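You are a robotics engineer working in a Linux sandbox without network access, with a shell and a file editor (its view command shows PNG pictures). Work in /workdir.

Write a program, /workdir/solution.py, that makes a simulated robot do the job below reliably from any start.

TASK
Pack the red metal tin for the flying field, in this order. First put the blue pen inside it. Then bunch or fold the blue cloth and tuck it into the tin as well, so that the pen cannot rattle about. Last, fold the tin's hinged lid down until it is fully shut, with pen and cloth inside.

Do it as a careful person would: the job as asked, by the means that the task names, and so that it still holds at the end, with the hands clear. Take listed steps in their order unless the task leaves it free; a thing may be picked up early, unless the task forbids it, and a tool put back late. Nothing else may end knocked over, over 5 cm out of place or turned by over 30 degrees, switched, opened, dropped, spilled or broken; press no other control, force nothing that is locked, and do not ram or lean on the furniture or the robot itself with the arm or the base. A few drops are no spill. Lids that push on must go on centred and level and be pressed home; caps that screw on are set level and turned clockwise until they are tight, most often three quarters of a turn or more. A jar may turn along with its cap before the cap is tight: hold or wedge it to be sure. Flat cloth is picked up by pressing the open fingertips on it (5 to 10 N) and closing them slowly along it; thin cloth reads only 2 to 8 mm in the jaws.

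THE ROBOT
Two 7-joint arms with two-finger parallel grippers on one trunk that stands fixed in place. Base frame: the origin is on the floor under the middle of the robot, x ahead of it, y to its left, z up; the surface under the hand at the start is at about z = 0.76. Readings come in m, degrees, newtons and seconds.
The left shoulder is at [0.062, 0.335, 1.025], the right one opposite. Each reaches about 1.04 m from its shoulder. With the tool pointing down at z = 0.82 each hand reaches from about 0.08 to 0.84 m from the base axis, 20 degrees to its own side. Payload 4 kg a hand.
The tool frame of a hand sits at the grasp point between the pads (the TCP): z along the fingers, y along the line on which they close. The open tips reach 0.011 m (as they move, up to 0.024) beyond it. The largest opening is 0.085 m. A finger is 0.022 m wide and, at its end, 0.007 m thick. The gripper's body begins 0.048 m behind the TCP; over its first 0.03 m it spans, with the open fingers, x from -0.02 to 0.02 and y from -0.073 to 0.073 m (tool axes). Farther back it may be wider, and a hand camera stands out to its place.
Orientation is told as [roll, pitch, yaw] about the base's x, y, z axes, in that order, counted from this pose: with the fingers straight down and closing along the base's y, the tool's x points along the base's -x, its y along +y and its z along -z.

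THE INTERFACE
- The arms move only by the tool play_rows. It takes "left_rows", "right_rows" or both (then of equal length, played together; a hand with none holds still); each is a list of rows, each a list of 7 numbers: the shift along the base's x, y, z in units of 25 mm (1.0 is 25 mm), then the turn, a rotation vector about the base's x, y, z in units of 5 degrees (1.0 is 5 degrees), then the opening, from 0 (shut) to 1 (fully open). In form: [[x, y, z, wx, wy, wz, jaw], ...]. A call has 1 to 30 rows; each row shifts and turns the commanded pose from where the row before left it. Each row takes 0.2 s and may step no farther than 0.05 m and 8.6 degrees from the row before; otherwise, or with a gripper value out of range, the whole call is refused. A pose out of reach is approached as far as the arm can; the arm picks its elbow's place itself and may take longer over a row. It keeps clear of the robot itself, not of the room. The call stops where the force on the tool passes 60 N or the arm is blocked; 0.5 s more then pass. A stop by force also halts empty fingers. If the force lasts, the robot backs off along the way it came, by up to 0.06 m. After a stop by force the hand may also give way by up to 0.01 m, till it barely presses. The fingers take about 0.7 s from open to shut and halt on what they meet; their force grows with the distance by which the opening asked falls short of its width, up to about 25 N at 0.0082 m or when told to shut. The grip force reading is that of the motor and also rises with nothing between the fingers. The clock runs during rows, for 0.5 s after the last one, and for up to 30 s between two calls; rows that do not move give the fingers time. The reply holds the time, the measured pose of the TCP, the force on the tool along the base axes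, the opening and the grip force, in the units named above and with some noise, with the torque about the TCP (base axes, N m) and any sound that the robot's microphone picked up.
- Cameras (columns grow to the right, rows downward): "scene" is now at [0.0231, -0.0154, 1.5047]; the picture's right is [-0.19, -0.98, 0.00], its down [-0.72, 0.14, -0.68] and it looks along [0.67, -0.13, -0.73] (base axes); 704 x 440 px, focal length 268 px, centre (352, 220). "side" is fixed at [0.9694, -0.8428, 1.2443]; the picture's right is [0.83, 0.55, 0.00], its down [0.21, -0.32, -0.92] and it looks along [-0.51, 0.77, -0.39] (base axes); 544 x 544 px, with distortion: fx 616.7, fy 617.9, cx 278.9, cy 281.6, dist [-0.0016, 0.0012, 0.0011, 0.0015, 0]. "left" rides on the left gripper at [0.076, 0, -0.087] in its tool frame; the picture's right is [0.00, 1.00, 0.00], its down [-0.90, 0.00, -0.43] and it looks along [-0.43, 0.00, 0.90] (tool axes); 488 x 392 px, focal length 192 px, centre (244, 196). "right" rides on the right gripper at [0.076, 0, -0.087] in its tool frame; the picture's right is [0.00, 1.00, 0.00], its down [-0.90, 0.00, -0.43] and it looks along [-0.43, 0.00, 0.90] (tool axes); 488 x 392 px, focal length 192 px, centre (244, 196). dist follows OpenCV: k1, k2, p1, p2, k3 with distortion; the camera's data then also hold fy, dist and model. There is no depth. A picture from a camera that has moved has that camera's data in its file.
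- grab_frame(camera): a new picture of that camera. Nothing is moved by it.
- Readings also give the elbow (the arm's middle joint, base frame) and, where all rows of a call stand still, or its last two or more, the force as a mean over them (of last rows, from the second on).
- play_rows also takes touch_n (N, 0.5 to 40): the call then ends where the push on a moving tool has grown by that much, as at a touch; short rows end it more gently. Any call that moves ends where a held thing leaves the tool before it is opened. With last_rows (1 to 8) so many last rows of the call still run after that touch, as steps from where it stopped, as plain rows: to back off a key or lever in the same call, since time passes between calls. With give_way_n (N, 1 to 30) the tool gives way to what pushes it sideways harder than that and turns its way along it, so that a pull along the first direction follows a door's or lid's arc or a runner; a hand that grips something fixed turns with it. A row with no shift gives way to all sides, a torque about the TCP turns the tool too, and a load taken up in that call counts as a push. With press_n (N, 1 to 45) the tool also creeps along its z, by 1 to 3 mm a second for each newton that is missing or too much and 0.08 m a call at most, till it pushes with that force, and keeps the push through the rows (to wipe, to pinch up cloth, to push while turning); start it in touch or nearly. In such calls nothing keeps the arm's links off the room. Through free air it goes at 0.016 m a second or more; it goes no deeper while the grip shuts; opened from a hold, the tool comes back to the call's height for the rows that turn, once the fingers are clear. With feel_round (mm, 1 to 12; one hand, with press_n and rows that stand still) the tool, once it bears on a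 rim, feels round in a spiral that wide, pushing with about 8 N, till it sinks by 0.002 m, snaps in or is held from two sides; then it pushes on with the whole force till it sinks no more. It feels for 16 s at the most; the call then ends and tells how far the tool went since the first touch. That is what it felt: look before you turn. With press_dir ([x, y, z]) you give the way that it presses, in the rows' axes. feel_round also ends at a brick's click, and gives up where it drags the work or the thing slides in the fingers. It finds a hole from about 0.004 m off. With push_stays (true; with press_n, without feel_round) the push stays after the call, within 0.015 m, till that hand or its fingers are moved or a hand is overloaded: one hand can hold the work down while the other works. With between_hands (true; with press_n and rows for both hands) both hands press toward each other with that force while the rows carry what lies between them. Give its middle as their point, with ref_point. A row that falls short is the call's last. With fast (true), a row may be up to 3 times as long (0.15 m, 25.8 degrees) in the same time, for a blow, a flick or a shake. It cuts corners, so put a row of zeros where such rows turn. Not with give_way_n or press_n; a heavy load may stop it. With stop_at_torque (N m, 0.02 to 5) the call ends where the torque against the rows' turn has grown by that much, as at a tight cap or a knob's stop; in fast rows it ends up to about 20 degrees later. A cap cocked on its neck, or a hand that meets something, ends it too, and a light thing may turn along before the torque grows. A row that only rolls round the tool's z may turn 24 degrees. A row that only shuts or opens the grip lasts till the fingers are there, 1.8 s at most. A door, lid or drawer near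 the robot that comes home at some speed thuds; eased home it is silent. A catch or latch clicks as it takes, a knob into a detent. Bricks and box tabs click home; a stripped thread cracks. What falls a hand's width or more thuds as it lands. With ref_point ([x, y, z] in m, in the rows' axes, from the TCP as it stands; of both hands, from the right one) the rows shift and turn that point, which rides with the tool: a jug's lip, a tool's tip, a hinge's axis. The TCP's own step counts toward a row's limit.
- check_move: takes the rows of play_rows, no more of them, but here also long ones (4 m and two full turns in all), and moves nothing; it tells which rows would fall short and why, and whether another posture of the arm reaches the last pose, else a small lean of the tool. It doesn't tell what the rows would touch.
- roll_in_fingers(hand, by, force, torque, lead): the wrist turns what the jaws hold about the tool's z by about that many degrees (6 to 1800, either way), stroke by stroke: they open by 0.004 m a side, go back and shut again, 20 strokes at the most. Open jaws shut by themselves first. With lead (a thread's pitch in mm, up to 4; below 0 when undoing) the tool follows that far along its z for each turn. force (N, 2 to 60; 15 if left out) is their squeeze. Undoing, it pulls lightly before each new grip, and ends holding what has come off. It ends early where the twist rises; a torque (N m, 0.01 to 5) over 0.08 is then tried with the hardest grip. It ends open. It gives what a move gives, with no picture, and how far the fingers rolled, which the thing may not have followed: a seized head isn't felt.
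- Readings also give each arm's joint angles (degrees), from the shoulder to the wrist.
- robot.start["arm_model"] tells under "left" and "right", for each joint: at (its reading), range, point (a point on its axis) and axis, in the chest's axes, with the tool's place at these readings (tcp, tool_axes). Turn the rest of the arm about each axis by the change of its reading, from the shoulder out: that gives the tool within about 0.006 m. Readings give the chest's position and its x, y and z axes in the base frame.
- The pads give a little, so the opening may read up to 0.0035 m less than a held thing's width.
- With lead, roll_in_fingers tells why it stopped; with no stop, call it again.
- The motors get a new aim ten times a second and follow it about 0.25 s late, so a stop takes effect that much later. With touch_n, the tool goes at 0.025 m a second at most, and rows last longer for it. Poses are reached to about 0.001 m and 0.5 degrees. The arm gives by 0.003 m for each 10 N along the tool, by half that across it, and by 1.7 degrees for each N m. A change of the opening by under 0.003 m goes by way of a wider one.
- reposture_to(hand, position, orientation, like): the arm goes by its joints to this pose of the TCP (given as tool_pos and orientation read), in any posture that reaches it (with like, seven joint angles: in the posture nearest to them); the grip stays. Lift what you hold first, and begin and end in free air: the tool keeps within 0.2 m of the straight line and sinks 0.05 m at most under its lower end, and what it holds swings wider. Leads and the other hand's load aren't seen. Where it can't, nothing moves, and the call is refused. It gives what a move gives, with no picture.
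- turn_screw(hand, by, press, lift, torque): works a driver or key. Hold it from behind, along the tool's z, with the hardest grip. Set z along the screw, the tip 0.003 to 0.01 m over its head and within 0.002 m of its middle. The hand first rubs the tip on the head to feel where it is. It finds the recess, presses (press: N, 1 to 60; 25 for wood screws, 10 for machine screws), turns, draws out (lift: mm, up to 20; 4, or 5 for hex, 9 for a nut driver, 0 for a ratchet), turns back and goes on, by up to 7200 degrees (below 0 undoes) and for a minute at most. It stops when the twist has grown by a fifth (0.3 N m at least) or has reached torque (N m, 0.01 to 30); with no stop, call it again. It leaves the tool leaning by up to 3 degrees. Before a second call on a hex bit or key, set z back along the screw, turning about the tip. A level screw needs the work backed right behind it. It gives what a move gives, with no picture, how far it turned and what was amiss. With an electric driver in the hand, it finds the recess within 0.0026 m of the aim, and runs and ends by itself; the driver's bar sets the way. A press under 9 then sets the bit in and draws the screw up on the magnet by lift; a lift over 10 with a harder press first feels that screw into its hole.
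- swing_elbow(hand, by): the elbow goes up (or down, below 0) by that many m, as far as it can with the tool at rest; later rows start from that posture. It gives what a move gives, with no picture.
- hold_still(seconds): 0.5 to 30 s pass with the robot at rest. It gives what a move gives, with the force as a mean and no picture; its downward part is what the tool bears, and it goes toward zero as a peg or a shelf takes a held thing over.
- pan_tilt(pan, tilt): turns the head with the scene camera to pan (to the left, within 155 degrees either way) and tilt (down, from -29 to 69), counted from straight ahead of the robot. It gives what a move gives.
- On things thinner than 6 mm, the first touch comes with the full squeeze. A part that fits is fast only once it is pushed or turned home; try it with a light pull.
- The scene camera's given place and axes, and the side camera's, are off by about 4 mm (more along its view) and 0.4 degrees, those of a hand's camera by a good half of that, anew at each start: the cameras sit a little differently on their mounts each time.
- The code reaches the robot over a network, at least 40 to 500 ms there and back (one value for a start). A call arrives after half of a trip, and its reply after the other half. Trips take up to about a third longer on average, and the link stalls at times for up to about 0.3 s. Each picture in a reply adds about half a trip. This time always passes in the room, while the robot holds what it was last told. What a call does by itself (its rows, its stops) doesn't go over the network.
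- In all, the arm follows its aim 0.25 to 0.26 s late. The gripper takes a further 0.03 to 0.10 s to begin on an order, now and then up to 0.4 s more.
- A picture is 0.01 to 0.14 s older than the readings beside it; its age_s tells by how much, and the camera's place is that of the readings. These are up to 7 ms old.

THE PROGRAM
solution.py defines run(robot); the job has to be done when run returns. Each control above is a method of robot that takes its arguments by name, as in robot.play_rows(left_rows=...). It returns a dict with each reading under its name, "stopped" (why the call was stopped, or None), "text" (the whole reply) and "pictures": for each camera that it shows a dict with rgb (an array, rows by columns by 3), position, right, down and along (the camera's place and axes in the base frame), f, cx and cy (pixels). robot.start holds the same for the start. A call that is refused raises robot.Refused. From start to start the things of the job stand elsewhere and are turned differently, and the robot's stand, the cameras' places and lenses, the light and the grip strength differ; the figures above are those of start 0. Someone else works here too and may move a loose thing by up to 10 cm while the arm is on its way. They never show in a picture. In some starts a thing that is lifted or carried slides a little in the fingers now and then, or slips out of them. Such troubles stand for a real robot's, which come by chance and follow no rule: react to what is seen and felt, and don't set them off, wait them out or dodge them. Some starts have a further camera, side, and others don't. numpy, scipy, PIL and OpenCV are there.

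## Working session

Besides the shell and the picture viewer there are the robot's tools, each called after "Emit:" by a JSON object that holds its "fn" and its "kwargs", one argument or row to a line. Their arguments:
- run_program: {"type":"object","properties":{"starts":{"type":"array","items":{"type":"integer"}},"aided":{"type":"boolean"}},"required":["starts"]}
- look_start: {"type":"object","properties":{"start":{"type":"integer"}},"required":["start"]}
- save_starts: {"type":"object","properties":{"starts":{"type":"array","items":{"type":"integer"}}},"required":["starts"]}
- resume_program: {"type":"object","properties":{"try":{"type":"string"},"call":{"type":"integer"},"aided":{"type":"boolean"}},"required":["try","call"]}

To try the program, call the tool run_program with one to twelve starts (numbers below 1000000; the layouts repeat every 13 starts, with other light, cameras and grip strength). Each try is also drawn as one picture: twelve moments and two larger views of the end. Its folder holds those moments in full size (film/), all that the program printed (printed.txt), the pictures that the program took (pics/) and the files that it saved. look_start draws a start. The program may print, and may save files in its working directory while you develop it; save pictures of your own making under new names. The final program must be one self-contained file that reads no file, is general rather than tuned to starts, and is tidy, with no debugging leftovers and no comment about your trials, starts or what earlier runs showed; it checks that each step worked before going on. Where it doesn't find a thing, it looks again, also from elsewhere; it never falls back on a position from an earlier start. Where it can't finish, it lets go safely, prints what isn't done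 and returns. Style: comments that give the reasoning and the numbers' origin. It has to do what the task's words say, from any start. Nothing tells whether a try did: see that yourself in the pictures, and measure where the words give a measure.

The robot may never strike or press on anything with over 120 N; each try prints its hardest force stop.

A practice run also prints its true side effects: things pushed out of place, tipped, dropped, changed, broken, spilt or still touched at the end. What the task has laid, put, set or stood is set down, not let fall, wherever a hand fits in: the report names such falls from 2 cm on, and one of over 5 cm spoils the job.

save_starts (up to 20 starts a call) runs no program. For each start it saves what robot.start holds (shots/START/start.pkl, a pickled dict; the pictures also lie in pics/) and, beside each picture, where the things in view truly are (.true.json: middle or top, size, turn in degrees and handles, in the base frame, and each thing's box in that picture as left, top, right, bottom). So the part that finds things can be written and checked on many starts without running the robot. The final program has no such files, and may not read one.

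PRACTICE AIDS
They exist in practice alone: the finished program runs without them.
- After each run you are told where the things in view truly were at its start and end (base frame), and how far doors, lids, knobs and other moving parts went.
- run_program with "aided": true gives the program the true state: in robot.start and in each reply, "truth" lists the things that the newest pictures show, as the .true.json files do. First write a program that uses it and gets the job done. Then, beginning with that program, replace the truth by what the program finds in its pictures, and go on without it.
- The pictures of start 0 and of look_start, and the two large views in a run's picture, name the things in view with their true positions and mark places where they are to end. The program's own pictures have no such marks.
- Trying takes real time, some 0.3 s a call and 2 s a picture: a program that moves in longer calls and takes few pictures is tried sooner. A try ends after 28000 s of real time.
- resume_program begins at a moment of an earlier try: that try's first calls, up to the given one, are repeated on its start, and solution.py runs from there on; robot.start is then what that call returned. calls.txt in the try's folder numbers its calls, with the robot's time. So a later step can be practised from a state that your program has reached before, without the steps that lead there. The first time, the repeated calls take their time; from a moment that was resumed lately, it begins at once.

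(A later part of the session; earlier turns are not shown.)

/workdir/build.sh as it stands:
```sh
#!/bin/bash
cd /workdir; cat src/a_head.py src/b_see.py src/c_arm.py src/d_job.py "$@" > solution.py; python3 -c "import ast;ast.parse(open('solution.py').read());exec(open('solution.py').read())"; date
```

```bash
cd /workdir && sed -n '331,$p' src/d_job.py; cat dev/x0.py dev/x1.py dev/dbg.py; cat pl.sh pc.sh
```

```text
    def gather_cloth(self, grip, gap):
        """Press the open fingertips on the cloth with 7 N, shut them along it, and lift it a little."""
        self.arm.travel(grip.drawn_back(0.02), gap)
        self.arm.feel(grip.drawn_back(-0.012), force=4)
        self.arm.gather(force=7)
        self.taken_at, self.cloth_taken = self.arm.pose, True
        self.arm.hang = 0.09          # 0.06 if held by its middle, more if not
        self.arm.move(self.arm.pose.drawn_back(0.05), speed=0.05)
        if not self.arm.holds():
            raise Setback("the fingers missed the cloth")

    def pick_cloth(self):
        """Gather the cloth on the bench: at its middle and across its length, which bunches it into a roll."""
        def grip_on(cloth):
            away = direction(heading(cloth.middle - self.tin.point()))
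            return self.first_grip([cloth.middle + by * away for by in (0, 0.015, 0.03, 0.045)],
                                   [turn(by * UP) @ cloth.lengthwise for by in (0, 20, -20, 45, -45, 90)], FULL_GAP)

        cloth = self.find_cloth()
        self.arm.travel(grip_on(cloth).drawn_back(0.12), FULL_GAP)
        seen = self.cloth_in(self.look())
        if seen is None or level_distance(seen.middle, cloth.middle) > 0.04:
            raise Setback("the cloth is no longer where it was")
        self.gather_cloth(grip_on(seen if seen.whole else cloth), FULL_GAP)

    def pick_cloth_from_rim(self, stretch):
        """Gather the cloth along the rim, the one firm thing under a part that hangs out."""
        along, back, _ = self.tin.local(np.mean(stretch, axis=0))
        if abs(along) / HALF_LENGTH > abs(back) / HALF_WIDTH:
            # On an end wall the hand has to keep toward the front, away from the lid.
            places = [(math.copysign(HALF_LENGTH, along), np.clip(back, -0.015, most)) for most in (0.015, 0, -0.015)]
            across = self.tin.along
        else:
            places, across = [(np.clip(along, -0.065, 0.065), -HALF_WIDTH)], self.tin.back
        points = [self.tin.point(*place, RIM + 0.005) for place in places]
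        self.gather_cloth(self.first_grip(points, [across], PINCH_GAP), PINCH_GAP)

    def pick_cloth_from_tin(self, view):
        """Gather the cloth on the tin's floor; closing along the tin's length, the jaws cannot take the pen."""
        pixels = np.argwhere(self.tin.mouth(view) & view.bluish & ~view.pen)[:, ::-1]
        along, back, _ = self.tin.local(view.at_height(pixels.mean(0), TABLE + 0.02))
        points = [self.tin.point(along * share, np.clip(back, -0.018, 0.018), WALL) for share in (1, 0.7, 0.4, 0)]
        self.gather_cloth(self.first_grip(points, [self.tin.back], PINCH_GAP), PINCH_GAP)

    def put_cloth(self, attempt):
        """One round: unless the cloth is seen packed over the pen, take it from where it is and push it in."""
        if not self.cloth_taken:
            self.pick_cloth()
        elif not self.arm.holds():
            self.cloth_near, self.arm.hang = self.arm.pose.place, 0.0   # it left the hand about here
            views = self.look_from_corners()
            stretch = cloth_on_rim(self.tin, views, margin=-WALL / 2)
            if cloth_share(self.tin, views) < 0.1:
                self.pick_cloth()
            elif stretch:
                self.pick_cloth_from_rim(stretch)
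            elif attempt < ATTEMPTS / 2 and all(map(self.pen_shows_in_tin, views)):
                self.pick_cloth_from_tin(views[0])
            else:
                return True
        self.hover_over_tin(self.deep_pose)
        self.set_into_tin(self.deep_pose, force=4)
        return False

    # ------------------------------------------------------------ the lid

    def straddle(self, angle, spare=0.0):
        """The pose and opening that have the tab between the pads with the lid at this angle, or None.

        The fingers lean to the front more and more as the lid comes down, as far as the
        reach allows. The spare opening goes to the front pad.
        """
        tin = self.tin
        side = self.arm.outer_side(tin.point(), tin.along)
        for lean in LID_LEAN * (1 - angle / 90) + np.array(sorted(range(-45, 46), key=abs)):
            slant = math.radians(90 - lean - angle)
            if abs(slant) > math.radians(LID_SLANT):
                continue
            # The pads' places across the jaws, counted from the end of the tab's underside.
            aslant = TAB_INSET * math.tan(slant)
            front = min(aslant, 0) - FRONT_PLAY - spare
            back = max(aslant, 0) + TAB_THICKNESS / math.cos(slant) + BACK_PLAY
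            axes = leaning(fingers_down(heading(side)), -tin.back, lean)
            tips = tin.on_lid(angle, TAB_END) + TAB_INSET * axes[:, 2] + (front + back) / 2 * tin.spoke(180 - lean)
            pose = Pose(tips, axes).drawn_back(tip_reach(back - front))
            if self.arm.reaches(pose):
                return pose, back - front
        return None

    def swing_lid(self, goal):
        """Lead the lid by its tab to this angle; the last degrees go slowly, to ease it home."""
        arm = self.arm
        first = self.straddle(self.tin.lid, spare=0.01)
        if first is None:
            raise Unfinished("the lid is out of reach")
        arm.travel(first[0].drawn_back(0.07), first[1])
        if self.refit_tin(self.look()) is None:
            raise Setback("the tin is no longer under the hand")
        if arm.feel(first[0], force=2.5, speed=0.025) > 0.005:
            raise Setback("a fingertip met the lid")
        steps = itertools.takewhile(bool, map(self.straddle, np.linspace(self.tin.lid, goal, 35)))
        poses, openings = zip(first, *steps)
        arm.move(*poses[:-4] or poses, speed=0.04, openings=openings[:-4] or openings)
        arm.move(*poses[-4:], speed=0.008, openings=openings[-4:])
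        arm.set_opening(min(openings[-1] + 0.02, FULL_GAP))
        arm.move(arm.nearest_reachable(arm.pose.drawn_back(0.06)), speed=0.06)
        self.tin = self.tin._replace(lid=goal)

    def press_lid(self):
        """Press the lid home near its free edge, with 4 N."""
        press = self.first_grip([self.tin.point(0, -0.02, RIM + LID_SHEET + 0.005)], [self.tin.along], 0.0)
        self.arm.travel(press.drawn_back(0.025), 0.0)
        self.arm.feel(press.drawn_back(-0.01), force=4)

    def shut_lid(self, attempt):
        """One round: lead the lid down and press it; it is shut if it lies level and no cloth sticks out."""
        if self.lid_blocked:
            self.swing_lid(LID_OPEN)
            self.lid_blocked = False
            self.persist(self.put_cloth, "the cloth out from under the lid")
        elif attempt:
            self.find_tin()
        if self.tin.lid > 20:
            self.swing_lid(0.0)
        self.press_lid()
        views = self.look_from_corners()
        if abs(self.tin.lid) < 2 and not cloth_on_rim(self.tin, views, margin=0.004):   # the fit is good to 0.7 degrees
            return True
        self.lid_blocked = self.tin.lid <= 20
        return False

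    # ------------------------------------------------------------ the end

    def clear_hands(self):
        """Set down what is still held where it was taken, and leave the hand open above the bench."""
        if self.arm.holds() and self.taken_at is not None:
            self.arm.travel(self.taken_at.drawn_back(0.06))
            self.arm.feel(self.taken_at, force=3)
            self.arm.set_opening(PEN_GAP)
        self.arm.withdraw()
        self.arm.move(self.arm.raised(self.arm.pose, TABLE + 0.35), openings=[PEN_GAP])


def run(robot):
    packer = Packer(robot)
    to_do = [(packer.put_pen, "the pen into the tin"), (packer.put_cloth, "the cloth into the tin"),
             (packer.shut_lid, "the lid shut")]
    try:
        packer.prepare()
        while to_do:
            packer.persist(*to_do[0])
            to_do.pop(0)
        print("Done: the pen and the cloth are in the tin, and its lid is shut.")
    except (Unfinished, Setback, robot.Refused) as trouble:
        print(f"Not done: getting {', '.join(goal for _, goal in to_do)} ({trouble}).")
    try:
        packer.clear_hands()
    except (Setback, robot.Refused) as trouble:
        print(f"The hand could not be drawn clear ({trouble}).")


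# ======== resume harness
def _resume(robot,start):
    s=pickle.load(open(f'/workdir/shots/{start}/start.pkl','rb'))
    spy=_Spy(robot); rep=spy.hold_still(seconds=0.5)
    spy.start=dict(s); spy.start.update(rep); spy.start['arm_model']=s['arm_model']
    P=Packer(spy); spy.grab_frame(camera='scene'); spy.grab_frame(camera='right')
    t=_T['battery tin']; P.tin=Tin(t['centre'][0],t['centre'][1],t['yaw'],_T['battery tin lid']['now'])
    if P.arm.gap<0.012: P.arm.opening=0.0
    return P
def run(robot):
    P=_resume(robot,START); a=P.arm
    if DROP is not None:
        a.move(a.pose.shifted(DROP[0]*P.tin.along+DROP[1]*P.tin.back+DROP[2]*UP)); a.set_opening(0.02)
    P.cloth_taken=True
    here=a.pose; P.find_tin(); a.travel(here)
    if LID!='first': P.persist(P.put_cloth,'cloth')
    if LID: P.persist(P.shut_lid,'lid')


# ======== development hooks
import pickle, time as _time, builtins as _b
def print(*a,**k):
    with open('log.txt','a') as f: _b.print(*a,file=f)
    if a and str(a[0]).startswith(('Trying','Not','Done','cpu')): _b.print(*a)
_T={}
def _short(name):
    t=_T.get(name)
    if not t: return ''
    if 'corners' in t and 'battery tin' in _T:
        b=_T['battery tin']; L=Tin(b['centre'][0],b['centre'][1],b['yaw'],0).local(np.array([t['centre']]+t['corners']))
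        return 'cloth:'+' '.join('%d,%d,%d'%tuple(np.round(r*1000)) for r in L)+f" top{round((t['top_z']-TABLE)*1000)}"
    return f"{name[-5:]}:{t['centre']}"+''.join(f" {k}={t[k]}" for k in('yaw','tilt','now','top_z') if k in t)
class _Spy:
    def __init__(s,r):
        s._r=r; s.start=r.start; s.Refused=r.Refused; s.n=0
        for t in r.start.get('truth') or []: _T[t['name']]=t
    def __getattr__(s,name):
        f=getattr(s._r,name)
        def g(**k):
            rep=f(**k); s.n+=1
            for t in rep.get('truth') or []: _T[t['name']]=t
            import inspect
            who='<'.join(fr.function for fr in inspect.stack(0)[1:7] if fr.function not in('_play','run','_run0','w','<module>','<listcomp>','<genexpr>') and 'solution' in fr.filename)
            h='left' if ('left_rows' in k or k.get('hand')=='left') else 'right'
            if name=='grab_frame':
                print(f"#{s.n} pic {k['camera']} {who}",*[_short(n) for n in('blue pen','battery tin','battery tin lid','lint-free cloth')])
            elif name=='check_move': print(f"#{s.n} check",rep['text'])
            else:
                print(f"#{s.n} t{rep['time']} {who} {h[0]}",rep[h+'_tool_pos'],[round(x) for x in rep[h+'_orientation']],'F',rep[h+'_wrist_force'],'g',rep[h+'_finger_gap'],round(rep[h+'_finger_force']),[round(x) for x in rep[h+'_joint angles']],(rep['stopped'] or '').replace('the force on the tool changed by as much as was asked; the commanded pose now lies on the row\'s line, as far along as the tool got','TOUCH'),rep.get('heard') or '')
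            return rep
        return g
def _fmt(x):
    if isinstance(x,Tin): return f"Tin({x.x:.4f},{x.y:.4f},{x.yaw:.1f},{x.lid:.1f})"
    if isinstance(x,Pen): return f"Pen(mid {np.round(x.middle,4)},{heading(-x.tipward):.1f},{x.likeness:.2f})"
    if isinstance(x,Cloth): return f"Cloth({np.round(x.middle,3)},{heading(x.lengthwise):.0f},L{x.length:.3f},A{x.area:.4f},{x.whole})"
    if isinstance(x,list) and len(x)>2 and isinstance(x[0],tuple): return f'{len(x)}x'+_fmt(np.round(np.mean(x,0),3))
    if isinstance(x,(list,tuple)): return '['+' '.join(_fmt(y) for y in x)+']'
    if isinstance(x,np.ndarray): return str(np.round(x,4))
    if isinstance(x,float): return f'{x:.4f}'
    return str(x)[:60]
def _wrap(cls,name,after):
    if not hasattr(cls,name): return
    f=getattr(cls,name)
    def w(self,*a,**k):
        r=f(self,*a,**k); print('   =>',name,after(self,a,r)); return r
    setattr(cls,name,w)
_wrap(Packer,'find_tin',lambda s,a,r:_fmt(s.tin)+_fmt(s.mount))
_wrap(Packer,'refit_tin',lambda s,a,r:_fmt(r)+' match '+' '.join('%.2f'%tin_match(r or s.tin,v) for v in a))
_wrap(Packer,'find_pen',lambda s,a,r:_fmt(s.pen))
_wrap(Packer,'cloth_in',lambda s,a,r:_fmt(r))
_wrap(Packer,'see_held_pen',lambda s,a,r:_fmt(s.pen_in_hand))
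for _n in('pen_shows_in_tin','overhang','lid_is_shut','cloth_share','lid_angle','survey_cloth'): _wrap(Packer,_n,lambda s,a,r:_fmt(r))
_fp=find_pens
def find_pens(*a,**k):
    r=_fp(*a,**k); print('   => pens',_fmt(r)); return r
_cs,_cr=cloth_share,cloth_on_rim
def cloth_share(*a):
    r=_cs(*a); print('   => share %.2f'%r); return r
def cloth_on_rim(tin,*a,**k):
    r=_cr(tin,*a,**k); print('   => on_rim',len(r),_fmt(tin.local(np.mean(r,0))) if r else ''); return r
_run0=run
def run(robot):
    t=_time.process_time()
    _run0(_Spy(robot)); print('cpu',_time.process_time()-t)
#!/bin/bash
# compact log: pl.sh RUN from to
sed -E -e 's/e pen:/P/; s/y tin:/T/; s/n lid:\[[^]]*\]//; s/cloth:/C/; s/tilt=[0-9]*//g; s/<(put_pen|put_cloth|persist|shut_lid)//g; s/move<//; s/travel<//; s/look<//; s/stopped in row [0-9]* \(right hand\): //; s/, /,/g; s/  +/ /g; s/(g [0-9.]+ [0-9]+) \[[-0-9,]*\]/\1/; s/pic right //' runs/$1*/log.txt | cut -c1-220 | sed -n "${2:-1},${3:-999}p"
#!/bin/bash
./pl.sh $1 | grep -vE "withdraw|^#[0-9]+ t[0-9.]+ look_down|refit_tin Tin|take_view" | sed -E 's/P\[[^]]*\] yaw=[-0-9.]* //; s/look_down<look_from_corners<//; s/<<lambda>//' | awk '{k=$0; sub(/^#[0-9]+ /,"",k); if(k!=last) print; last=k}' | cut -c1-170 | sed -n "${2:-1},${3:-999}p"
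```

```bash
cd /workdir && ./build.sh dev/dbg.py
```

```text
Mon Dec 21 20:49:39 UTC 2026
```

Emit:
{"fn": "run_program", "kwargs": {
  "starts": [0,4,5,6,7,8],
  "aided": true
}}

```text
start 0: the program ran to its end; ended at 169 s after 74 calls; force stops 0; side effects: none; picture: runs/016_start0/film.png
truly, at the start (base frame, m): blue pen middle [0.808, -0.251, 0.765], turned -163.0 degrees; battery tin middle [0.369, -0.062, 0.793], turned -9.0 degrees; lint-free cloth middle [0.402, -0.327, 0.761]; battery tin lid middle [0.379, -0.001, 0.878], turned to 102.0 degrees (shut 0.0, open 102.0); third propeller nut middle [0.578, -0.455, 0.869], turned -90.0 degrees; third motor middle [0.578, -0.455, 0.834], turned to 0.0 degrees (shut 0.0, open 360.0)
truly, at the end (base frame, m): blue pen middle [0.372, -0.043, 0.768], turned 172.0 degrees; battery tin middle [0.369, -0.059, 0.793], turned -9.0 degrees; lint-free cloth middle [0.369, -0.059, 0.777]; battery tin lid middle [0.368, -0.064, 0.828], turned to -0.0 degrees (shut 0.0, open 102.0); usb supply plug middle [0.63, -0.14, 0.783], turned -90.0 degrees; cell checker middle [0.675, -0.025, 0.77], turned -78.0 degrees; third propeller nut middle [0.578, -0.455, 0.869], turned -90.0 degrees; servo tester mains plug middle [0.685, 0.11, 0.785], turned -90.0 degrees; third motor middle [0.578, -0.455, 0.834], turned to 0.0 degrees (shut 0.0, open 360.0)
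truly, parts that move: battery tin lid turns from 0 (shut) to 102 (open) degrees: 102 at the start, -0 to 102 on the way, -0 at the end; third motor turns from 0 (shut) to 360 (open) degrees: 0 at the start, 0 to 0 on the way, 0 at the end; bench scale tare button slides from 0 (shut) to 2 (open) mm: -0 at the start, -0 to -0 on the way, -0 at the end; notebook cover turns from 0 (shut) to 180 (open) degrees: -0 at the start, -0 to -0 on the way, -0 at the end; top drawer unit drawer slides from 0 (shut) to 455 (open) mm: 0 at the start, 0 to 0 on the way, 0 at the end; servo tester knob turns from 0 (shut) to 180 (open) degrees: 90 at the start, 90 to 90 on the way, 90 at the end
Done: the pen and the cloth are in the tin, and its lid is shut.
cpu 3.2074897119999997

start 4: the program ran to its end; ended at 150 s after 66 calls; force stops 0; side effects: none; picture: runs/016_start4/film.png
truly, at the start (base frame, m): blue pen middle [0.809, -0.301, 0.765], turned -163.0 degrees; battery tin middle [0.391, -0.152, 0.793], turned -161.0 degrees; lint-free cloth middle [0.402, -0.377, 0.761]; battery tin lid middle [0.411, -0.21, 0.878], turned to 102.0 degrees (shut 0.0, open 102.0); servo tester mains plug middle [0.685, 0.06, 0.785], turned -90.0 degrees; bench scale tare button middle [0.566, 0.166, 0.779], slid to -0.0 (shut 0.0, open 0.002); servo tester mains cord middle [0.644, 0.099, 0.77]; cell checker middle [0.675, -0.075, 0.77], turned -78.0 degrees; usb supply plug middle [0.63, -0.19, 0.783], turned -90.0 degrees; third propeller nut middle [0.578, -0.505, 0.869], turned -90.0 degrees; bench scale middle [0.645, 0.215, 0.769], turned -90.0 degrees; servo tester knob middle [0.78, 0.072, 0.786], turned to 90.0 degrees (shut 0.0, open 180.0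); servo tester switch middle [0.775, 0.115, 0.791], turned to -22.0 degrees (shut -22.0, open 22.0); servo tester middle [0.78, 0.072, 0.771], turned -90.0 degrees; fireproof charging mat middle [0.775, -0.055, 0.762], turned -90.0 degrees; third motor middle [0.578, -0.505, 0.834], turned to 0.0 degrees (shut 0.0, open 360.0)
truly, at the end (base frame, m): blue pen middle [0.398, -0.147, 0.768], turned -165.0 degrees; battery tin middle [0.391, -0.153, 0.793], turned -161.0 degrees; lint-free cloth middle [0.394, -0.157, 0.774]; battery tin lid middle [0.389, -0.148, 0.828], turned to -0.0 degrees (shut 0.0, open 102.0)
truly, parts that move: battery tin lid turns from 0 (shut) to 102 (open) degrees: 102 at the start, -0 to 102 on the way, -0 at the end; bench scale tare button slides from 0 (shut) to 2 (open) mm: -0 at the start, -0 to -0 on the way, -0 at the end; servo tester knob turns from 0 (shut) to 180 (open) degrees: 90 at the start, 90 to 90 on the way, 90 at the end; servo tester switch turns from -22 (shut) to 22 (open) degrees: -22 at the start, -22 to -22 on the way, -22 at the end; third motor turns from 0 (shut) to 360 (open) degrees: 0 at the start, 0 to 0 on the way, 0 at the end; notebook cover turns from 0 (shut) to 180 (open) degrees: -0 at the start, -0 to -0 on the way, -0 at the end; second motor turns from 0 (shut) to 360 (open) degrees: 0 at the start, 0 to 0 on the way, 0 at the end; top drawer unit drawer slides from 0 (shut) to 455 (open) mm: 0 at the start, 0 to 0 on the way, 0 at the end
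Trying again: stopped in row 6 (right hand): the held thing left the tool; the commanded pose is now the measured one.
Done: the pen and the cloth are in the tin, and its lid is shut.
cpu 2.5666432599999998

start 5: the program ran to its end; ended at 188 s after 73 calls; force stops 0; side effects: none; picture: runs/016_start5/film.png
truly, at the start (base frame, m): blue pen middle [0.809, -0.301, 0.765], turned -163.0 degrees; battery tin middle [0.426, -0.068, 0.793], turned 104.0 degrees; lint-free cloth middle [0.402, -0.377, 0.761]; battery tin lid middle [0.366, -0.083, 0.878], turned to 102.0 degrees (shut 0.0, open 102.0); third propeller nut middle [0.578, -0.505, 0.869], turned -90.0 degrees; third motor middle [0.578, -0.505, 0.834], turned to 0.0 degrees (shut 0.0, open 360.0); bench scale tare button middle [0.566, 0.166, 0.779], slid to -0.0 (shut 0.0, open 0.002); usb supply plug middle [0.63, -0.19, 0.783], turned -90.0 degrees; servo tester mains plug middle [0.685, 0.06, 0.785], turned -90.0 degrees
truly, at the end (base frame, m): blue pen middle [0.403, -0.067, 0.768], turned -74.0 degrees; battery tin middle [0.424, -0.069, 0.793], turned 103.0 degrees; lint-free cloth middle [0.41, -0.069, 0.789]; battery tin lid middle [0.429, -0.068, 0.832], turned to 3.7 degrees (shut 0.0, open 102.0); usb supply plug middle [0.63, -0.19, 0.783], turned -90.0 degrees; cell checker middle [0.675, -0.075, 0.77], turned -78.0 degrees; servo tester mains plug middle [0.685, 0.06, 0.785], turned -90.0 degrees; servo tester mains cord middle [0.644, 0.099, 0.77]; bench scale tare button middle [0.566, 0.166, 0.779], slid to -0.0 (shut 0.0, open 0.002); fireproof charging mat middle [0.775, -0.055, 0.762], turned -90.0 degrees; servo tester knob middle [0.78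, 0.072, 0.786], turned to 90.0 degrees (shut 0.0, open 180.0); servo tester middle [0.78, 0.072, 0.771], turned -90.0 degrees; bench scale middle [0.645, 0.215, 0.769], turned -90.0 degrees; servo tester switch middle [0.775, 0.115, 0.791], turned to -22.0 degrees (shut -22.0, open 22.0); notebook cover middle [0.821, -0.187, 0.773], turned to -0.0 degrees (shut 0.0, open 180.0); white notebook middle [0.821, -0.187, 0.766], turned 4.0 degrees
truly, parts that move: battery tin lid turns from 0 (shut) to 102 (open) degrees: 102 at the start, 3.6 to 102 on the way, 3.7 at the end; third motor turns from 0 (shut) to 360 (open) degrees: 0 at the start, 0 to 0 on the way, 0 at the end; bench scale tare button slides from 0 (shut) to 2 (open) mm: -0 at the start, -0 to -0 on the way, -0 at the end; notebook cover turns from 0 (shut) to 180 (open) degrees: -0 at the start, -0 to -0 on the way, -0 at the end; second motor turns from 0 (shut) to 360 (open) degrees: 0 at the start, 0 to 0 on the way, 0 at the end; servo tester knob turns from 0 (shut) to 180 (open) degrees: 90 at the start, 90 to 90 on the way, 90 at the end; servo tester switch turns from -22 (shut) to 22 (open) degrees: -22 at the start, -22 to -22 on the way, -22 at the end; top drawer unit drawer slides from 0 (shut) to 455 (open) mm: 0 at the start, 0 to 0 on the way, 0 at the end
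Trying again: stopped in row 7 (right hand): the held thing left the tool; the commanded pose is now the measured one.
Trying again: the hand fell short of its goal.
Trying again: the hand fell short of its goal.
Trying again: the hand fell short of its goal.
Trying again: the hand fell short of its goal.
Trying again: the hand fell short of its goal.
Trying again: the hand fell short of its goal.
Trying again: the hand fell short of its goal.
Trying again: the hand fell short of its goal.
Not done: getting the lid shut (8 attempts did not get the lid shut).
cpu 2.769690671

start 6: the program ran to its end; ended at 159 s after 74 calls; force stops 0; side effects: none; picture: runs/016_start6/film.png
truly, at the start (base frame, m): blue pen middle [0.808, -0.301, 0.765], turned -163.0 degrees; battery tin middle [0.437, -0.045, 0.793], turned -131.0 degrees; lint-free cloth middle [0.402, -0.377, 0.761]; battery tin lid middle [0.484, -0.085, 0.878], turned to 102.0 degrees (shut 0.0, open 102.0); servo tester mains plug middle [0.685, 0.06, 0.785], turned -90.0 degrees; bench scale tare button middle [0.566, 0.166, 0.779], slid to -0.0 (shut 0.0, open 0.002); servo tester mains cord middle [0.644, 0.099, 0.77]; cell checker middle [0.675, -0.075, 0.77], turned -78.0 degrees; bench scale middle [0.645, 0.215, 0.769], turned -90.0 degrees; third propeller nut middle [0.578, -0.505, 0.869], turned -90.0 degrees; servo tester switch middle [0.775, 0.115, 0.791], turned to -22.0 degrees (shut -22.0, open 22.0); servo tester knob middle [0.78, 0.072, 0.786], turned to 90.0 degrees (shut 0.0, open 180.0); usb supply plug middle [0.63, -0.19, 0.783], turned -90.0 degrees; servo tester middle [0.78, 0.072, 0.771], turned -90.0 degrees; third motor middle [0.578, -0.505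, 0.834], turned to 0.0 degrees (shut 0.0, open 360.0); fireproof charging mat middle [0.775, -0.055, 0.762], turned -90.0 degrees
truly, at the end (base frame, m): blue pen middle [0.462, -0.061, 0.768], turned -134.0 degrees; battery tin middle [0.438, -0.046, 0.793], turned -131.0 degrees; lint-free cloth middle [0.444, -0.047, 0.776]; battery tin lid middle [0.434, -0.043, 0.828], turned to -0.0 degrees (shut 0.0, open 102.0)
truly, parts that move: battery tin lid turns from 0 (shut) to 102 (open) degrees: 102 at the start, -0 to 102 on the way, -0 at the end; bench scale tare button slides from 0 (shut) to 2 (open) mm: -0 at the start, -0 to -0 on the way, -0 at the end; servo tester switch turns from -22 (shut) to 22 (open) degrees: -22 at the start, -22 to -22 on the way, -22 at the end; servo tester knob turns from 0 (shut) to 180 (open) degrees: 90 at the start, 90 to 90 on the way, 90 at the end; third motor turns from 0 (shut) to 360 (open) degrees: 0 at the start, 0 to 0 on the way, 0 at the end; notebook cover turns from 0 (shut) to 180 (open) degrees: -0 at the start, -0 to -0 on the way, -0 at the end; second motor turns from 0 (shut) to 360 (open) degrees: 0 at the start, 0 to 0 on the way, 0 at the end; top drawer unit drawer slides from 0 (shut) to 455 (open) mm: 0 at the start, 0 to 0 on the way, 0 at the end
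Done: the pen and the cloth are in the tin, and its lid is shut.
cpu 2.6420501009999997

start 7: the program ran to its end; ended at 158 s after 74 calls; force stops 0; side effects: none; picture: runs/016_start7/film.png
truly, at the start (base frame, m): blue pen middle [0.809, -0.351, 0.765], turned -163.0 degrees; battery tin middle [0.503, -0.16, 0.793], turned 49.0 degrees; lint-free cloth middle [0.402, -0.427, 0.761]; battery tin lid middle [0.456, -0.119, 0.878], turned to 102.0 degrees (shut 0.0, open 102.0); bench scale tare button middle [0.566, 0.116, 0.779], slid to -0.0 (shut 0.0, open 0.002); servo tester mains plug middle [0.685, 0.01, 0.785], turned -90.0 degrees; servo tester mains cord middle [0.644, 0.049, 0.77]; bench scale middle [0.645, 0.165, 0.769], turned -90.0 degrees; third propeller nut middle [0.578, -0.555, 0.869], turned -90.0 degrees; cell checker middle [0.675, -0.125, 0.77], turned -78.0 degrees; servo tester knob middle [0.78, 0.022, 0.786], turned to 90.0 degrees (shut 0.0, open 180.0); third motor middle [0.578, -0.555, 0.834], turned to 0.0 degrees (shut 0.0, open 360.0); servo tester middle [0.78, 0.022, 0.771], turned -90.0 degrees; usb supply plug middle [0.63, -0.24, 0.783], turned -90.0 degrees; fireproof charging mat middle [0.775, -0.105, 0.762], turned -90.0 degrees; balance board lead middle [0.863, -0.017, 0.764]
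truly, at the end (base frame, m): blue pen middle [0.484, -0.147, 0.768], turned -124.0 degrees; battery tin middle [0.499, -0.16, 0.793], turned 52.0 degrees; lint-free cloth middle [0.494, -0.15, 0.779]; battery tin lid middle [0.503, -0.163, 0.828], turned to 0.0 degrees (shut 0.0, open 102.0); servo tester mains plug middle [0.685, 0.01, 0.785], turned -90.0 degrees; servo tester mains cord middle [0.644, 0.049, 0.77]; bench scale tare button middle [0.566, 0.116, 0.779], slid to -0.0 (shut 0.0, open 0.002); cell checker middle [0.675, -0.125, 0.77], turned -78.0 degrees; usb supply plug middle [0.63, -0.24, 0.783], turned -90.0 degrees; servo tester knob middle [0.78, 0.022, 0.786], turned to 90.0 degrees (shut 0.0, open 180.0); servo tester switch middle [0.775, 0.065, 0.791], turned to -22.0 degrees (shut -22.0, open 22.0); bench scale middle [0.645, 0.165, 0.769], turned -90.0 degrees; servo tester middle [0.78, 0.022, 0.771], turned -90.0 degrees; fireproof charging mat middle [0.775, -0.105, 0.762], turned -90.0 degrees
truly, parts that move: battery tin lid turns from 0 (shut) to 102 (open) degrees: 102 at the start, -0 to 102 on the way, 0 at the end; bench scale tare button slides from 0 (shut) to 2 (open) mm: -0 at the start, -0 to -0 on the way, -0 at the end; servo tester knob turns from 0 (shut) to 180 (open) degrees: 90 at the start, 90 to 90 on the way, 90 at the end; third motor turns from 0 (shut) to 360 (open) degrees: 0 at the start, 0 to 0 on the way, 0 at the end; notebook cover turns from 0 (shut) to 180 (open) degrees: -0 at the start, -0 to -0 on the way, -0 at the end; top drawer unit drawer slides from 0 (shut) to 455 (open) mm: 0 at the start, 0 to 0 on the way, 0 at the end; servo tester switch turns from -22 (shut) to 22 (open) degrees: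 -22 at the start, -22 to -22 on the way, -22 at the end
Done: the pen and the cloth are in the tin, and its lid is shut.
cpu 3.197308563

start 8: the program ran to its end; ended at 466 s after 183 calls; force stops 0; side effects: none; picture: runs/016_start8/film.png
truly, at the start (base frame, m): blue pen middle [0.808, -0.351, 0.765], turned -163.0 degrees; battery tin middle [0.394, -0.187, 0.793], turned 82.0 degrees; lint-free cloth middle [0.402, -0.427, 0.761]; battery tin lid middle [0.333, -0.179, 0.878], turned to 102.0 degrees (shut 0.0, open 102.0); third propeller nut middle [0.578, -0.555, 0.869], turned -90.0 degrees; third motor middle [0.578, -0.555, 0.834], turned to 0.0 degrees (shut 0.0, open 360.0); radio module middle [0.669, -0.705, 0.844], turned -40.0 degrees; drone power socket middle [0.715, -0.612, 0.828], turned -6.0 degrees; yellow battery power plug middle [0.717, -0.591, 0.825], turned -6.0 degrees; gyro board middle [0.742, -0.667, 0.837], turned -40.0 degrees; drone return lead middle [0.722, -0.648, 0.806]; bench scale tare button middle [0.566, 0.116, 0.779], slid to -0.0 (shut 0.0, open 0.002); black battery lead middle [0.734, -0.531, 0.803]; fourth propeller nut middle [0.605, -0.872, 0.869], turned -90.0 degrees; red battery lead middle [0.74, -0.53, 0.809]; red drone lead middle [0.728, -0.649, 0.806]
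truly, at the end (base frame, m): blue pen middle [0.352, -0.179, 0.768], turned -97.0 degrees; battery tin middle [0.38, -0.185, 0.793], turned 82.0 degrees; lint-free cloth middle [0.364, -0.187, 0.784]; battery tin lid middle [0.385, -0.186, 0.829], turned to 0.6 degrees (shut 0.0, open 102.0); bench scale tare button middle [0.566, 0.116, 0.779], slid to -0.0 (shut 0.0, open 0.002)
truly, parts that move: battery tin lid turns from 0 (shut) to 102 (open) degrees: 102 at the start, 0.2 to 102 on the way, 0.6 at the end; third motor turns from 0 (shut) to 360 (open) degrees: 0 at the start, 0 to 0 on the way, 0 at the end; bench scale tare button slides from 0 (shut) to 2 (open) mm: -0 at the start, -0 to -0 on the way, -0 at the end; notebook cover turns from 0 (shut) to 180 (open) degrees: -0 at the start, -0 to -0 on the way, -0 at the end; second motor turns from 0 (shut) to 360 (open) degrees: 0 at the start, 0 to 0 on the way, 0 at the end; top drawer unit drawer slides from 0 (shut) to 455 (open) mm: 0 at the start, 0 to 0 on the way, 0 at the end; servo tester knob turns from 0 (shut) to 180 (open) degrees: 90 at the start, 90 to 90 on the way, 90 at the end
Done: the pen and the cloth are in the tin, and its lid is shut.
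cpu 4.998109403000001
```

```bash
cd /workdir; ./pc.sh 016_start5 25 200
```

```text
#20 t53.4 pick_pen r [0.7811,-0.3124,0.8276] [0,4,-162] F [0.8,0.5,1.1] g 0.0261 0 
#21 pick_pen T[0.426,-0.068,0.793] yaw=104.0 now=102.0 C-294,98,1 -402,53,1 -222,8,1 -188,147,1 -369,192,1 top3
 => pens [Pen(mid [ 0.8052 -0.3023 0.765 ],-162.8,1.00)]
#22 t55.5 pick_pen r [0.7822,-0.3106,0.8013] [0,4,-163] F [-0.5,0.7,-0.4] g 0.0261 0 
#23 t58.1 feel<pick_pen r [0.7842,-0.3113,0.7847] [0,4,-163] F [0.4,-0.3,1.3] g 0.0261 0 TOUCH 
#24 t59.4 pick_pen r [0.784,-0.3112,0.7856] [0,4,-163] F [0.6,-0.1,-0.4] g 0.0261 0 
#25 t61.1 set_opening<pick_pen r [0.784,-0.3112,0.7856] [0,4,-163] F [-0.3,-0.1,0.3] g 0.0103 43 
#26 t63.0 pick_pen r [0.7818,-0.3114,0.8159] [0,4,-163] F [0.5,0.0,-0.1] g 0.0103 44 
 => see_held_pen Pen(mid [ 0.0197 -0.0023 0.0226],-179.8,1.00)
#30 t73.1 set_into_tin<lower_pen r [0.4378,-0.0783,0.9081] [-12,-4,-77] F [-0.5,0.3,-1.4] g 0.0103 44 
#31 set_into_tin<lower_pen T[0.426,-0.068,0.793] yaw=104.0 now=102.0 C-294,98,1 -402,53,1 -222,8,1 -188,147,1 -369,192,1 top3
#32 t75.9 feel<set_into_tin<lower_pen r [0.4334,-0.0804,0.8853] [-12,-4,-77] F [0.6,0.0,-0.6] g 0.0 33 the held thing left the tool; the commanded pose is now the measure
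Trying again: the held thing left the tool; the commanded pose is now the measured one.
 => pens [Pen(mid [ 0.4054 -0.068 0.7675],-72.7,0.98)]
 => pen_shows_in_tin True
#36 look_down<find_cloth<pick_cloth T[0.426,-0.068,0.793] yaw=104.0 now=102.0 C-294,98,1 -402,53,1 -222,8,1 -188,147,1 -369,192,1 top3
 => cloth_in Cloth([ 0.404 -0.375 0.76 ],89,L0.190,A0.0261,True)
#37 t88.8 pick_cloth r [0.4026,-0.3747,0.8903] [0,0,89] F [0.5,-0.9,0.0] g 0.0855 0 
#38 pick_cloth T[0.426,-0.068,0.793] yaw=104.0 now=102.0 C-294,98,1 -402,53,1 -222,8,1 -188,147,1 -369,192,1 top3
 => cloth_in Cloth([ 0.404 -0.375 0.76 ],89,L0.193,A0.0267,True)
#39 t91.7 gather_cloth<pick_cloth r [0.4033,-0.3755,0.7896] [0,0,89] F [-0.1,-0.1,-0.3] g 0.0855 0 
#40 t94.1 feel<gather_cloth<pick_cloth r [0.4028,-0.3751,0.7722] [0,0,89] F [-0.2,-0.7,0.5] g 0.0855 0 TOUCH 
#41 t112.0 gather<gather_cloth<pick_cloth r [0.4043,-0.3753,0.7855] [0,0,89] F [0.1,-0.5,8.0] g 0.0084 15 
#42 t114.4 gather_cloth<pick_cloth r [0.4035,-0.3752,0.832] [0,0,89] F [0.0,0.4,0.4] g 0.0081 14 
#47 t129.1 set_into_tin r [0.4344,-0.0653,0.9066] [-12,0,-77] F [0.7,0.6,-1.0] g 0.0028 44 
#48 set_into_tin T[0.426,-0.068,0.793] yaw=104.0 now=102.0 C2,1,104 -41,-20,63 69,-30,83 66,27,92 -58,44,98 top141
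#49 t134.1 feel<set_into_tin r [0.417,-0.0699,0.8288] [-12,0,-77] F [-0.1,0.6,0.2] g 0.0028 43 
#50 t137.1 feel<set_into_tin r [0.4132,-0.0701,0.8053] [-12,0,-77] F [-0.2,0.5,0.0] g 0.0028 44 TOUCH 
#51 t138.6 set_opening<set_into_tin r [0.4134,-0.0701,0.8054] [-12,0,-77] F [1.5,-0.3,0.8] g 0.0178 0 
 => on_rim 0 
 => share 0.50
 => pens []
 => pen_shows_in_tin False
#57 t154.7 swing_lid r [0.3472,-0.0883,1.0148] [4,0,-76] F [0.6,-0.3,0.1] g 0.03 0 
#58 swing_lid T[0.426,-0.068,0.793] yaw=103.0 now=102.0 C4,16,29 -68,-5,6 81,-23,11 87,39,21 -77,34,55 top68
#59 t159.3 feel<swing_lid r [0.3538,-0.0856,0.9426] [4,0,-76] F [-0.5,-0.6,-0.1] g 0.03 0 
#60 t166.9 swing_lid r [0.4748,-0.0567,0.8723] [-28,0,-77] F [2.5,0.9,0.2] g 0.0341 1 
#61 t168.9 swing_lid r [0.4756,-0.0569,0.8615] [-30,0,-77] F [0.0,-0.9,-0.1] g 0.0361 0 
#62 t173.8 swing_lid r [0.4768,-0.056,0.8392] [-35,0,-77] F [-0.1,-0.6,0.9] g 0.0422 1 
#63 t175.3 set_opening<swing_lid r [0.4767,-0.0556,0.8381] [-35,0,-77] F [0.9,-0.1,-0.3] g 0.0627 0 
#64 t177.4 swing_lid r [0.5095,-0.0482,0.8885] [-35,0,-77] F [0.0,0.1,-0.2] g 0.0627 0 
Trying again: the hand fell short of its goal.
Not done: getting the lid shut (8 attempts did not get the lid shut).
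#73 t188.0 clear_hands r [0.5078,-0.0576,0.9625] [-31,1,-78] F [-0.8,-0.4,0.8] g 0.0267 0 
The hand could not be drawn clear (the hand fell short of its goal).
cpu 2.769690671
```

View /workdir/runs/016_start5/film.png

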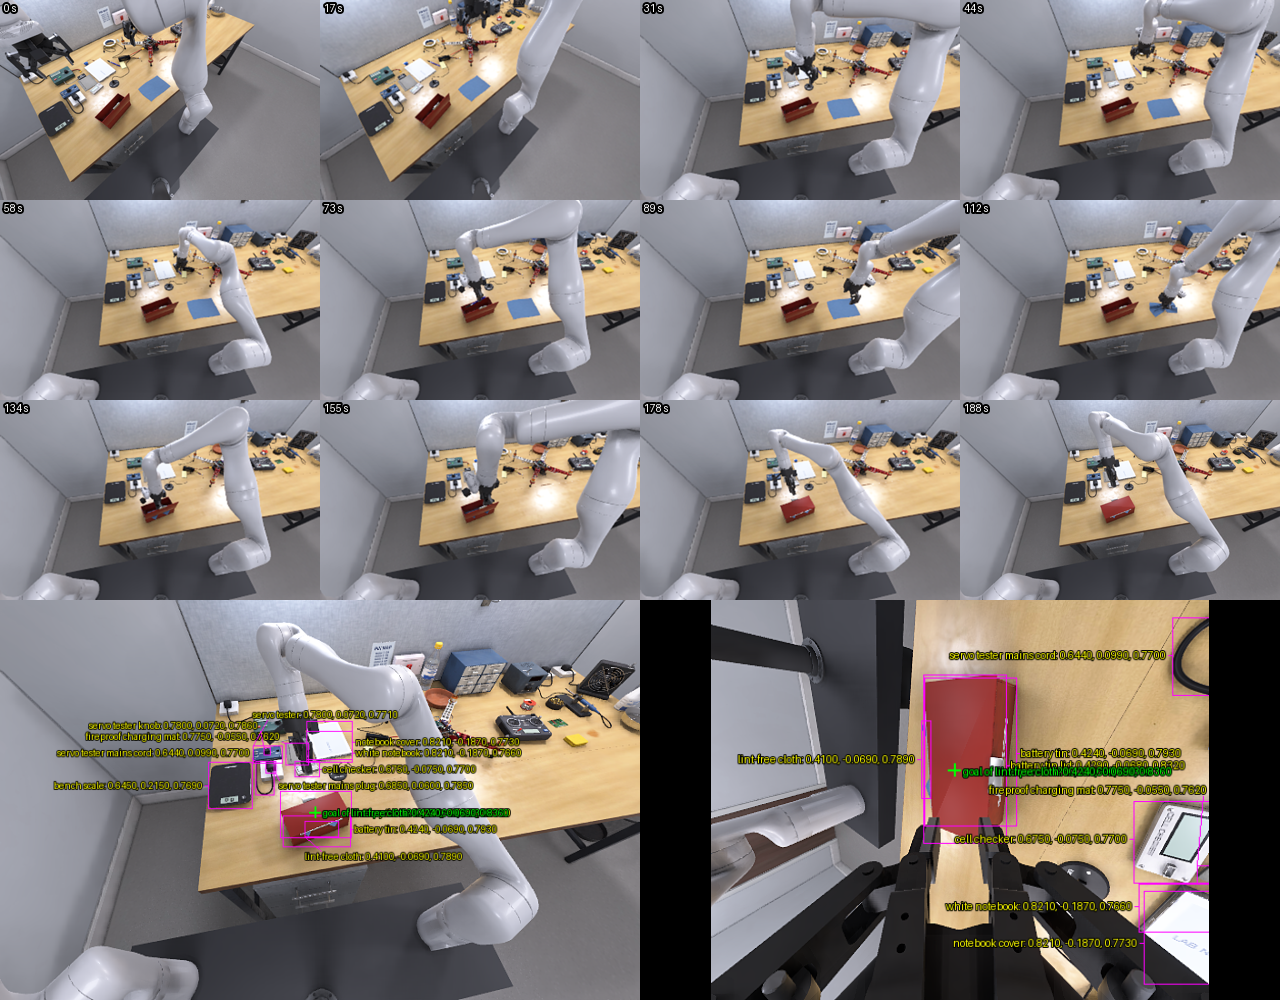

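```bash
cd /workdir && tail -22 runs/016_start5/log.txt | cut -c1-220; grep -n "" runs/016_start5/calls.txt | sed -n '64,68p' | cut -c1-600
```

```text
#63 t175.3 set_opening<swing_lid<shut_lid<persist r [0.4767, -0.0556, 0.8381] [-35, 0, -77] F [0.9, -0.1, -0.3] g 0.0627 0 [12, 73, -55, 47, 32, 106, 52]  
#64 t177.4 move<swing_lid<shut_lid<persist r [0.5095, -0.0482, 0.8885] [-35, 0, -77] F [0.0, 0.1, -0.2] g 0.0627 0 [19, 72, -44, 29, 25, 118, 61]  
#65 t179.1 move<withdraw<travel<press_lid<shut_lid r [0.5113, -0.0508, 0.9046] [-35, 0, -77] F [-0.4, -0.1, 0.1] g 0.0627 0 [24, 68, -15, 28, 2, 118, 70]  
Trying again: the hand fell short of its goal.
#66 t180.2 move<withdraw<travel<look_down<find_tin r [0.5134, -0.0519, 0.912] [-34, 0, -77] F [0.3, -0.4, 0.0] g 0.0627 0 [23, 67, -18, 28, 5, 118, 69]  
Trying again: the hand fell short of its goal.
#67 t181.3 move<withdraw<travel<look_down<find_tin r [0.514, -0.052, 0.9178] [-33, 0, -77] F [-0.4, 0.3, -0.3] g 0.0627 0 [23, 66, -18, 29, 5, 117, 69]  
Trying again: the hand fell short of its goal.
#68 t182.4 move<withdraw<travel<look_down<find_tin r [0.5143, -0.0529, 0.922] [-33, 0, -77] F [1.0, 0.8, -1.1] g 0.0627 0 [23, 66, -18, 28, 5, 118, 69]  
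Trying again: the hand fell short of its goal.
#69 t183.6 move<travel<look_down<find_tin r [0.5132, -0.0538, 0.9295] [-33, 1, -77] F [-0.1, 0.3, 0.7] g 0.0627 0 [23, 64, -15, 30, 2, 117, 70]  
Trying again: the hand fell short of its goal.
#70 t184.7 move<travel<look_down<find_tin r [0.5118, -0.0543, 0.9368] [-33, 1, -77] F [-0.2, 0.3, -0.6] g 0.0627 0 [23, 64, -15, 30, 2, 118, 70]  
Trying again: the hand fell short of its goal.
#71 t185.8 move<travel<look_down<find_tin r [0.5119, -0.0546, 0.9447] [-32, 1, -77] F [0.2, -0.4, 0.5] g 0.0627 0 [22, 63, -18, 31, 4, 117, 69]  
Trying again: the hand fell short of its goal.
#72 t186.9 move<travel<look_down<find_tin r [0.5104, -0.0553, 0.9496] [-32, 1, -77] F [-0.9, -0.3, 0.5] g 0.0627 0 [23, 62, -15, 31, 1, 118, 70]  
Trying again: the hand fell short of its goal.
Not done: getting the lid shut (8 attempts did not get the lid shut).
#73 t188.0 move<clear_hands r [0.5078, -0.0576, 0.9625] [-31, 1, -78] F [-0.8, -0.4, 0.8] g 0.0267 0 [22, 60, -18, 32, 3, 117, 69]  
The hand could not be drawn clear (the hand fell short of its goal).
cpu 2.769690671
64:64 177.4 s play_rows
65:65 179.1 s play_rows
66:66 180.2 s play_rows
67:67 181.3 s play_rows
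68:68 182.4 s play_rows
```

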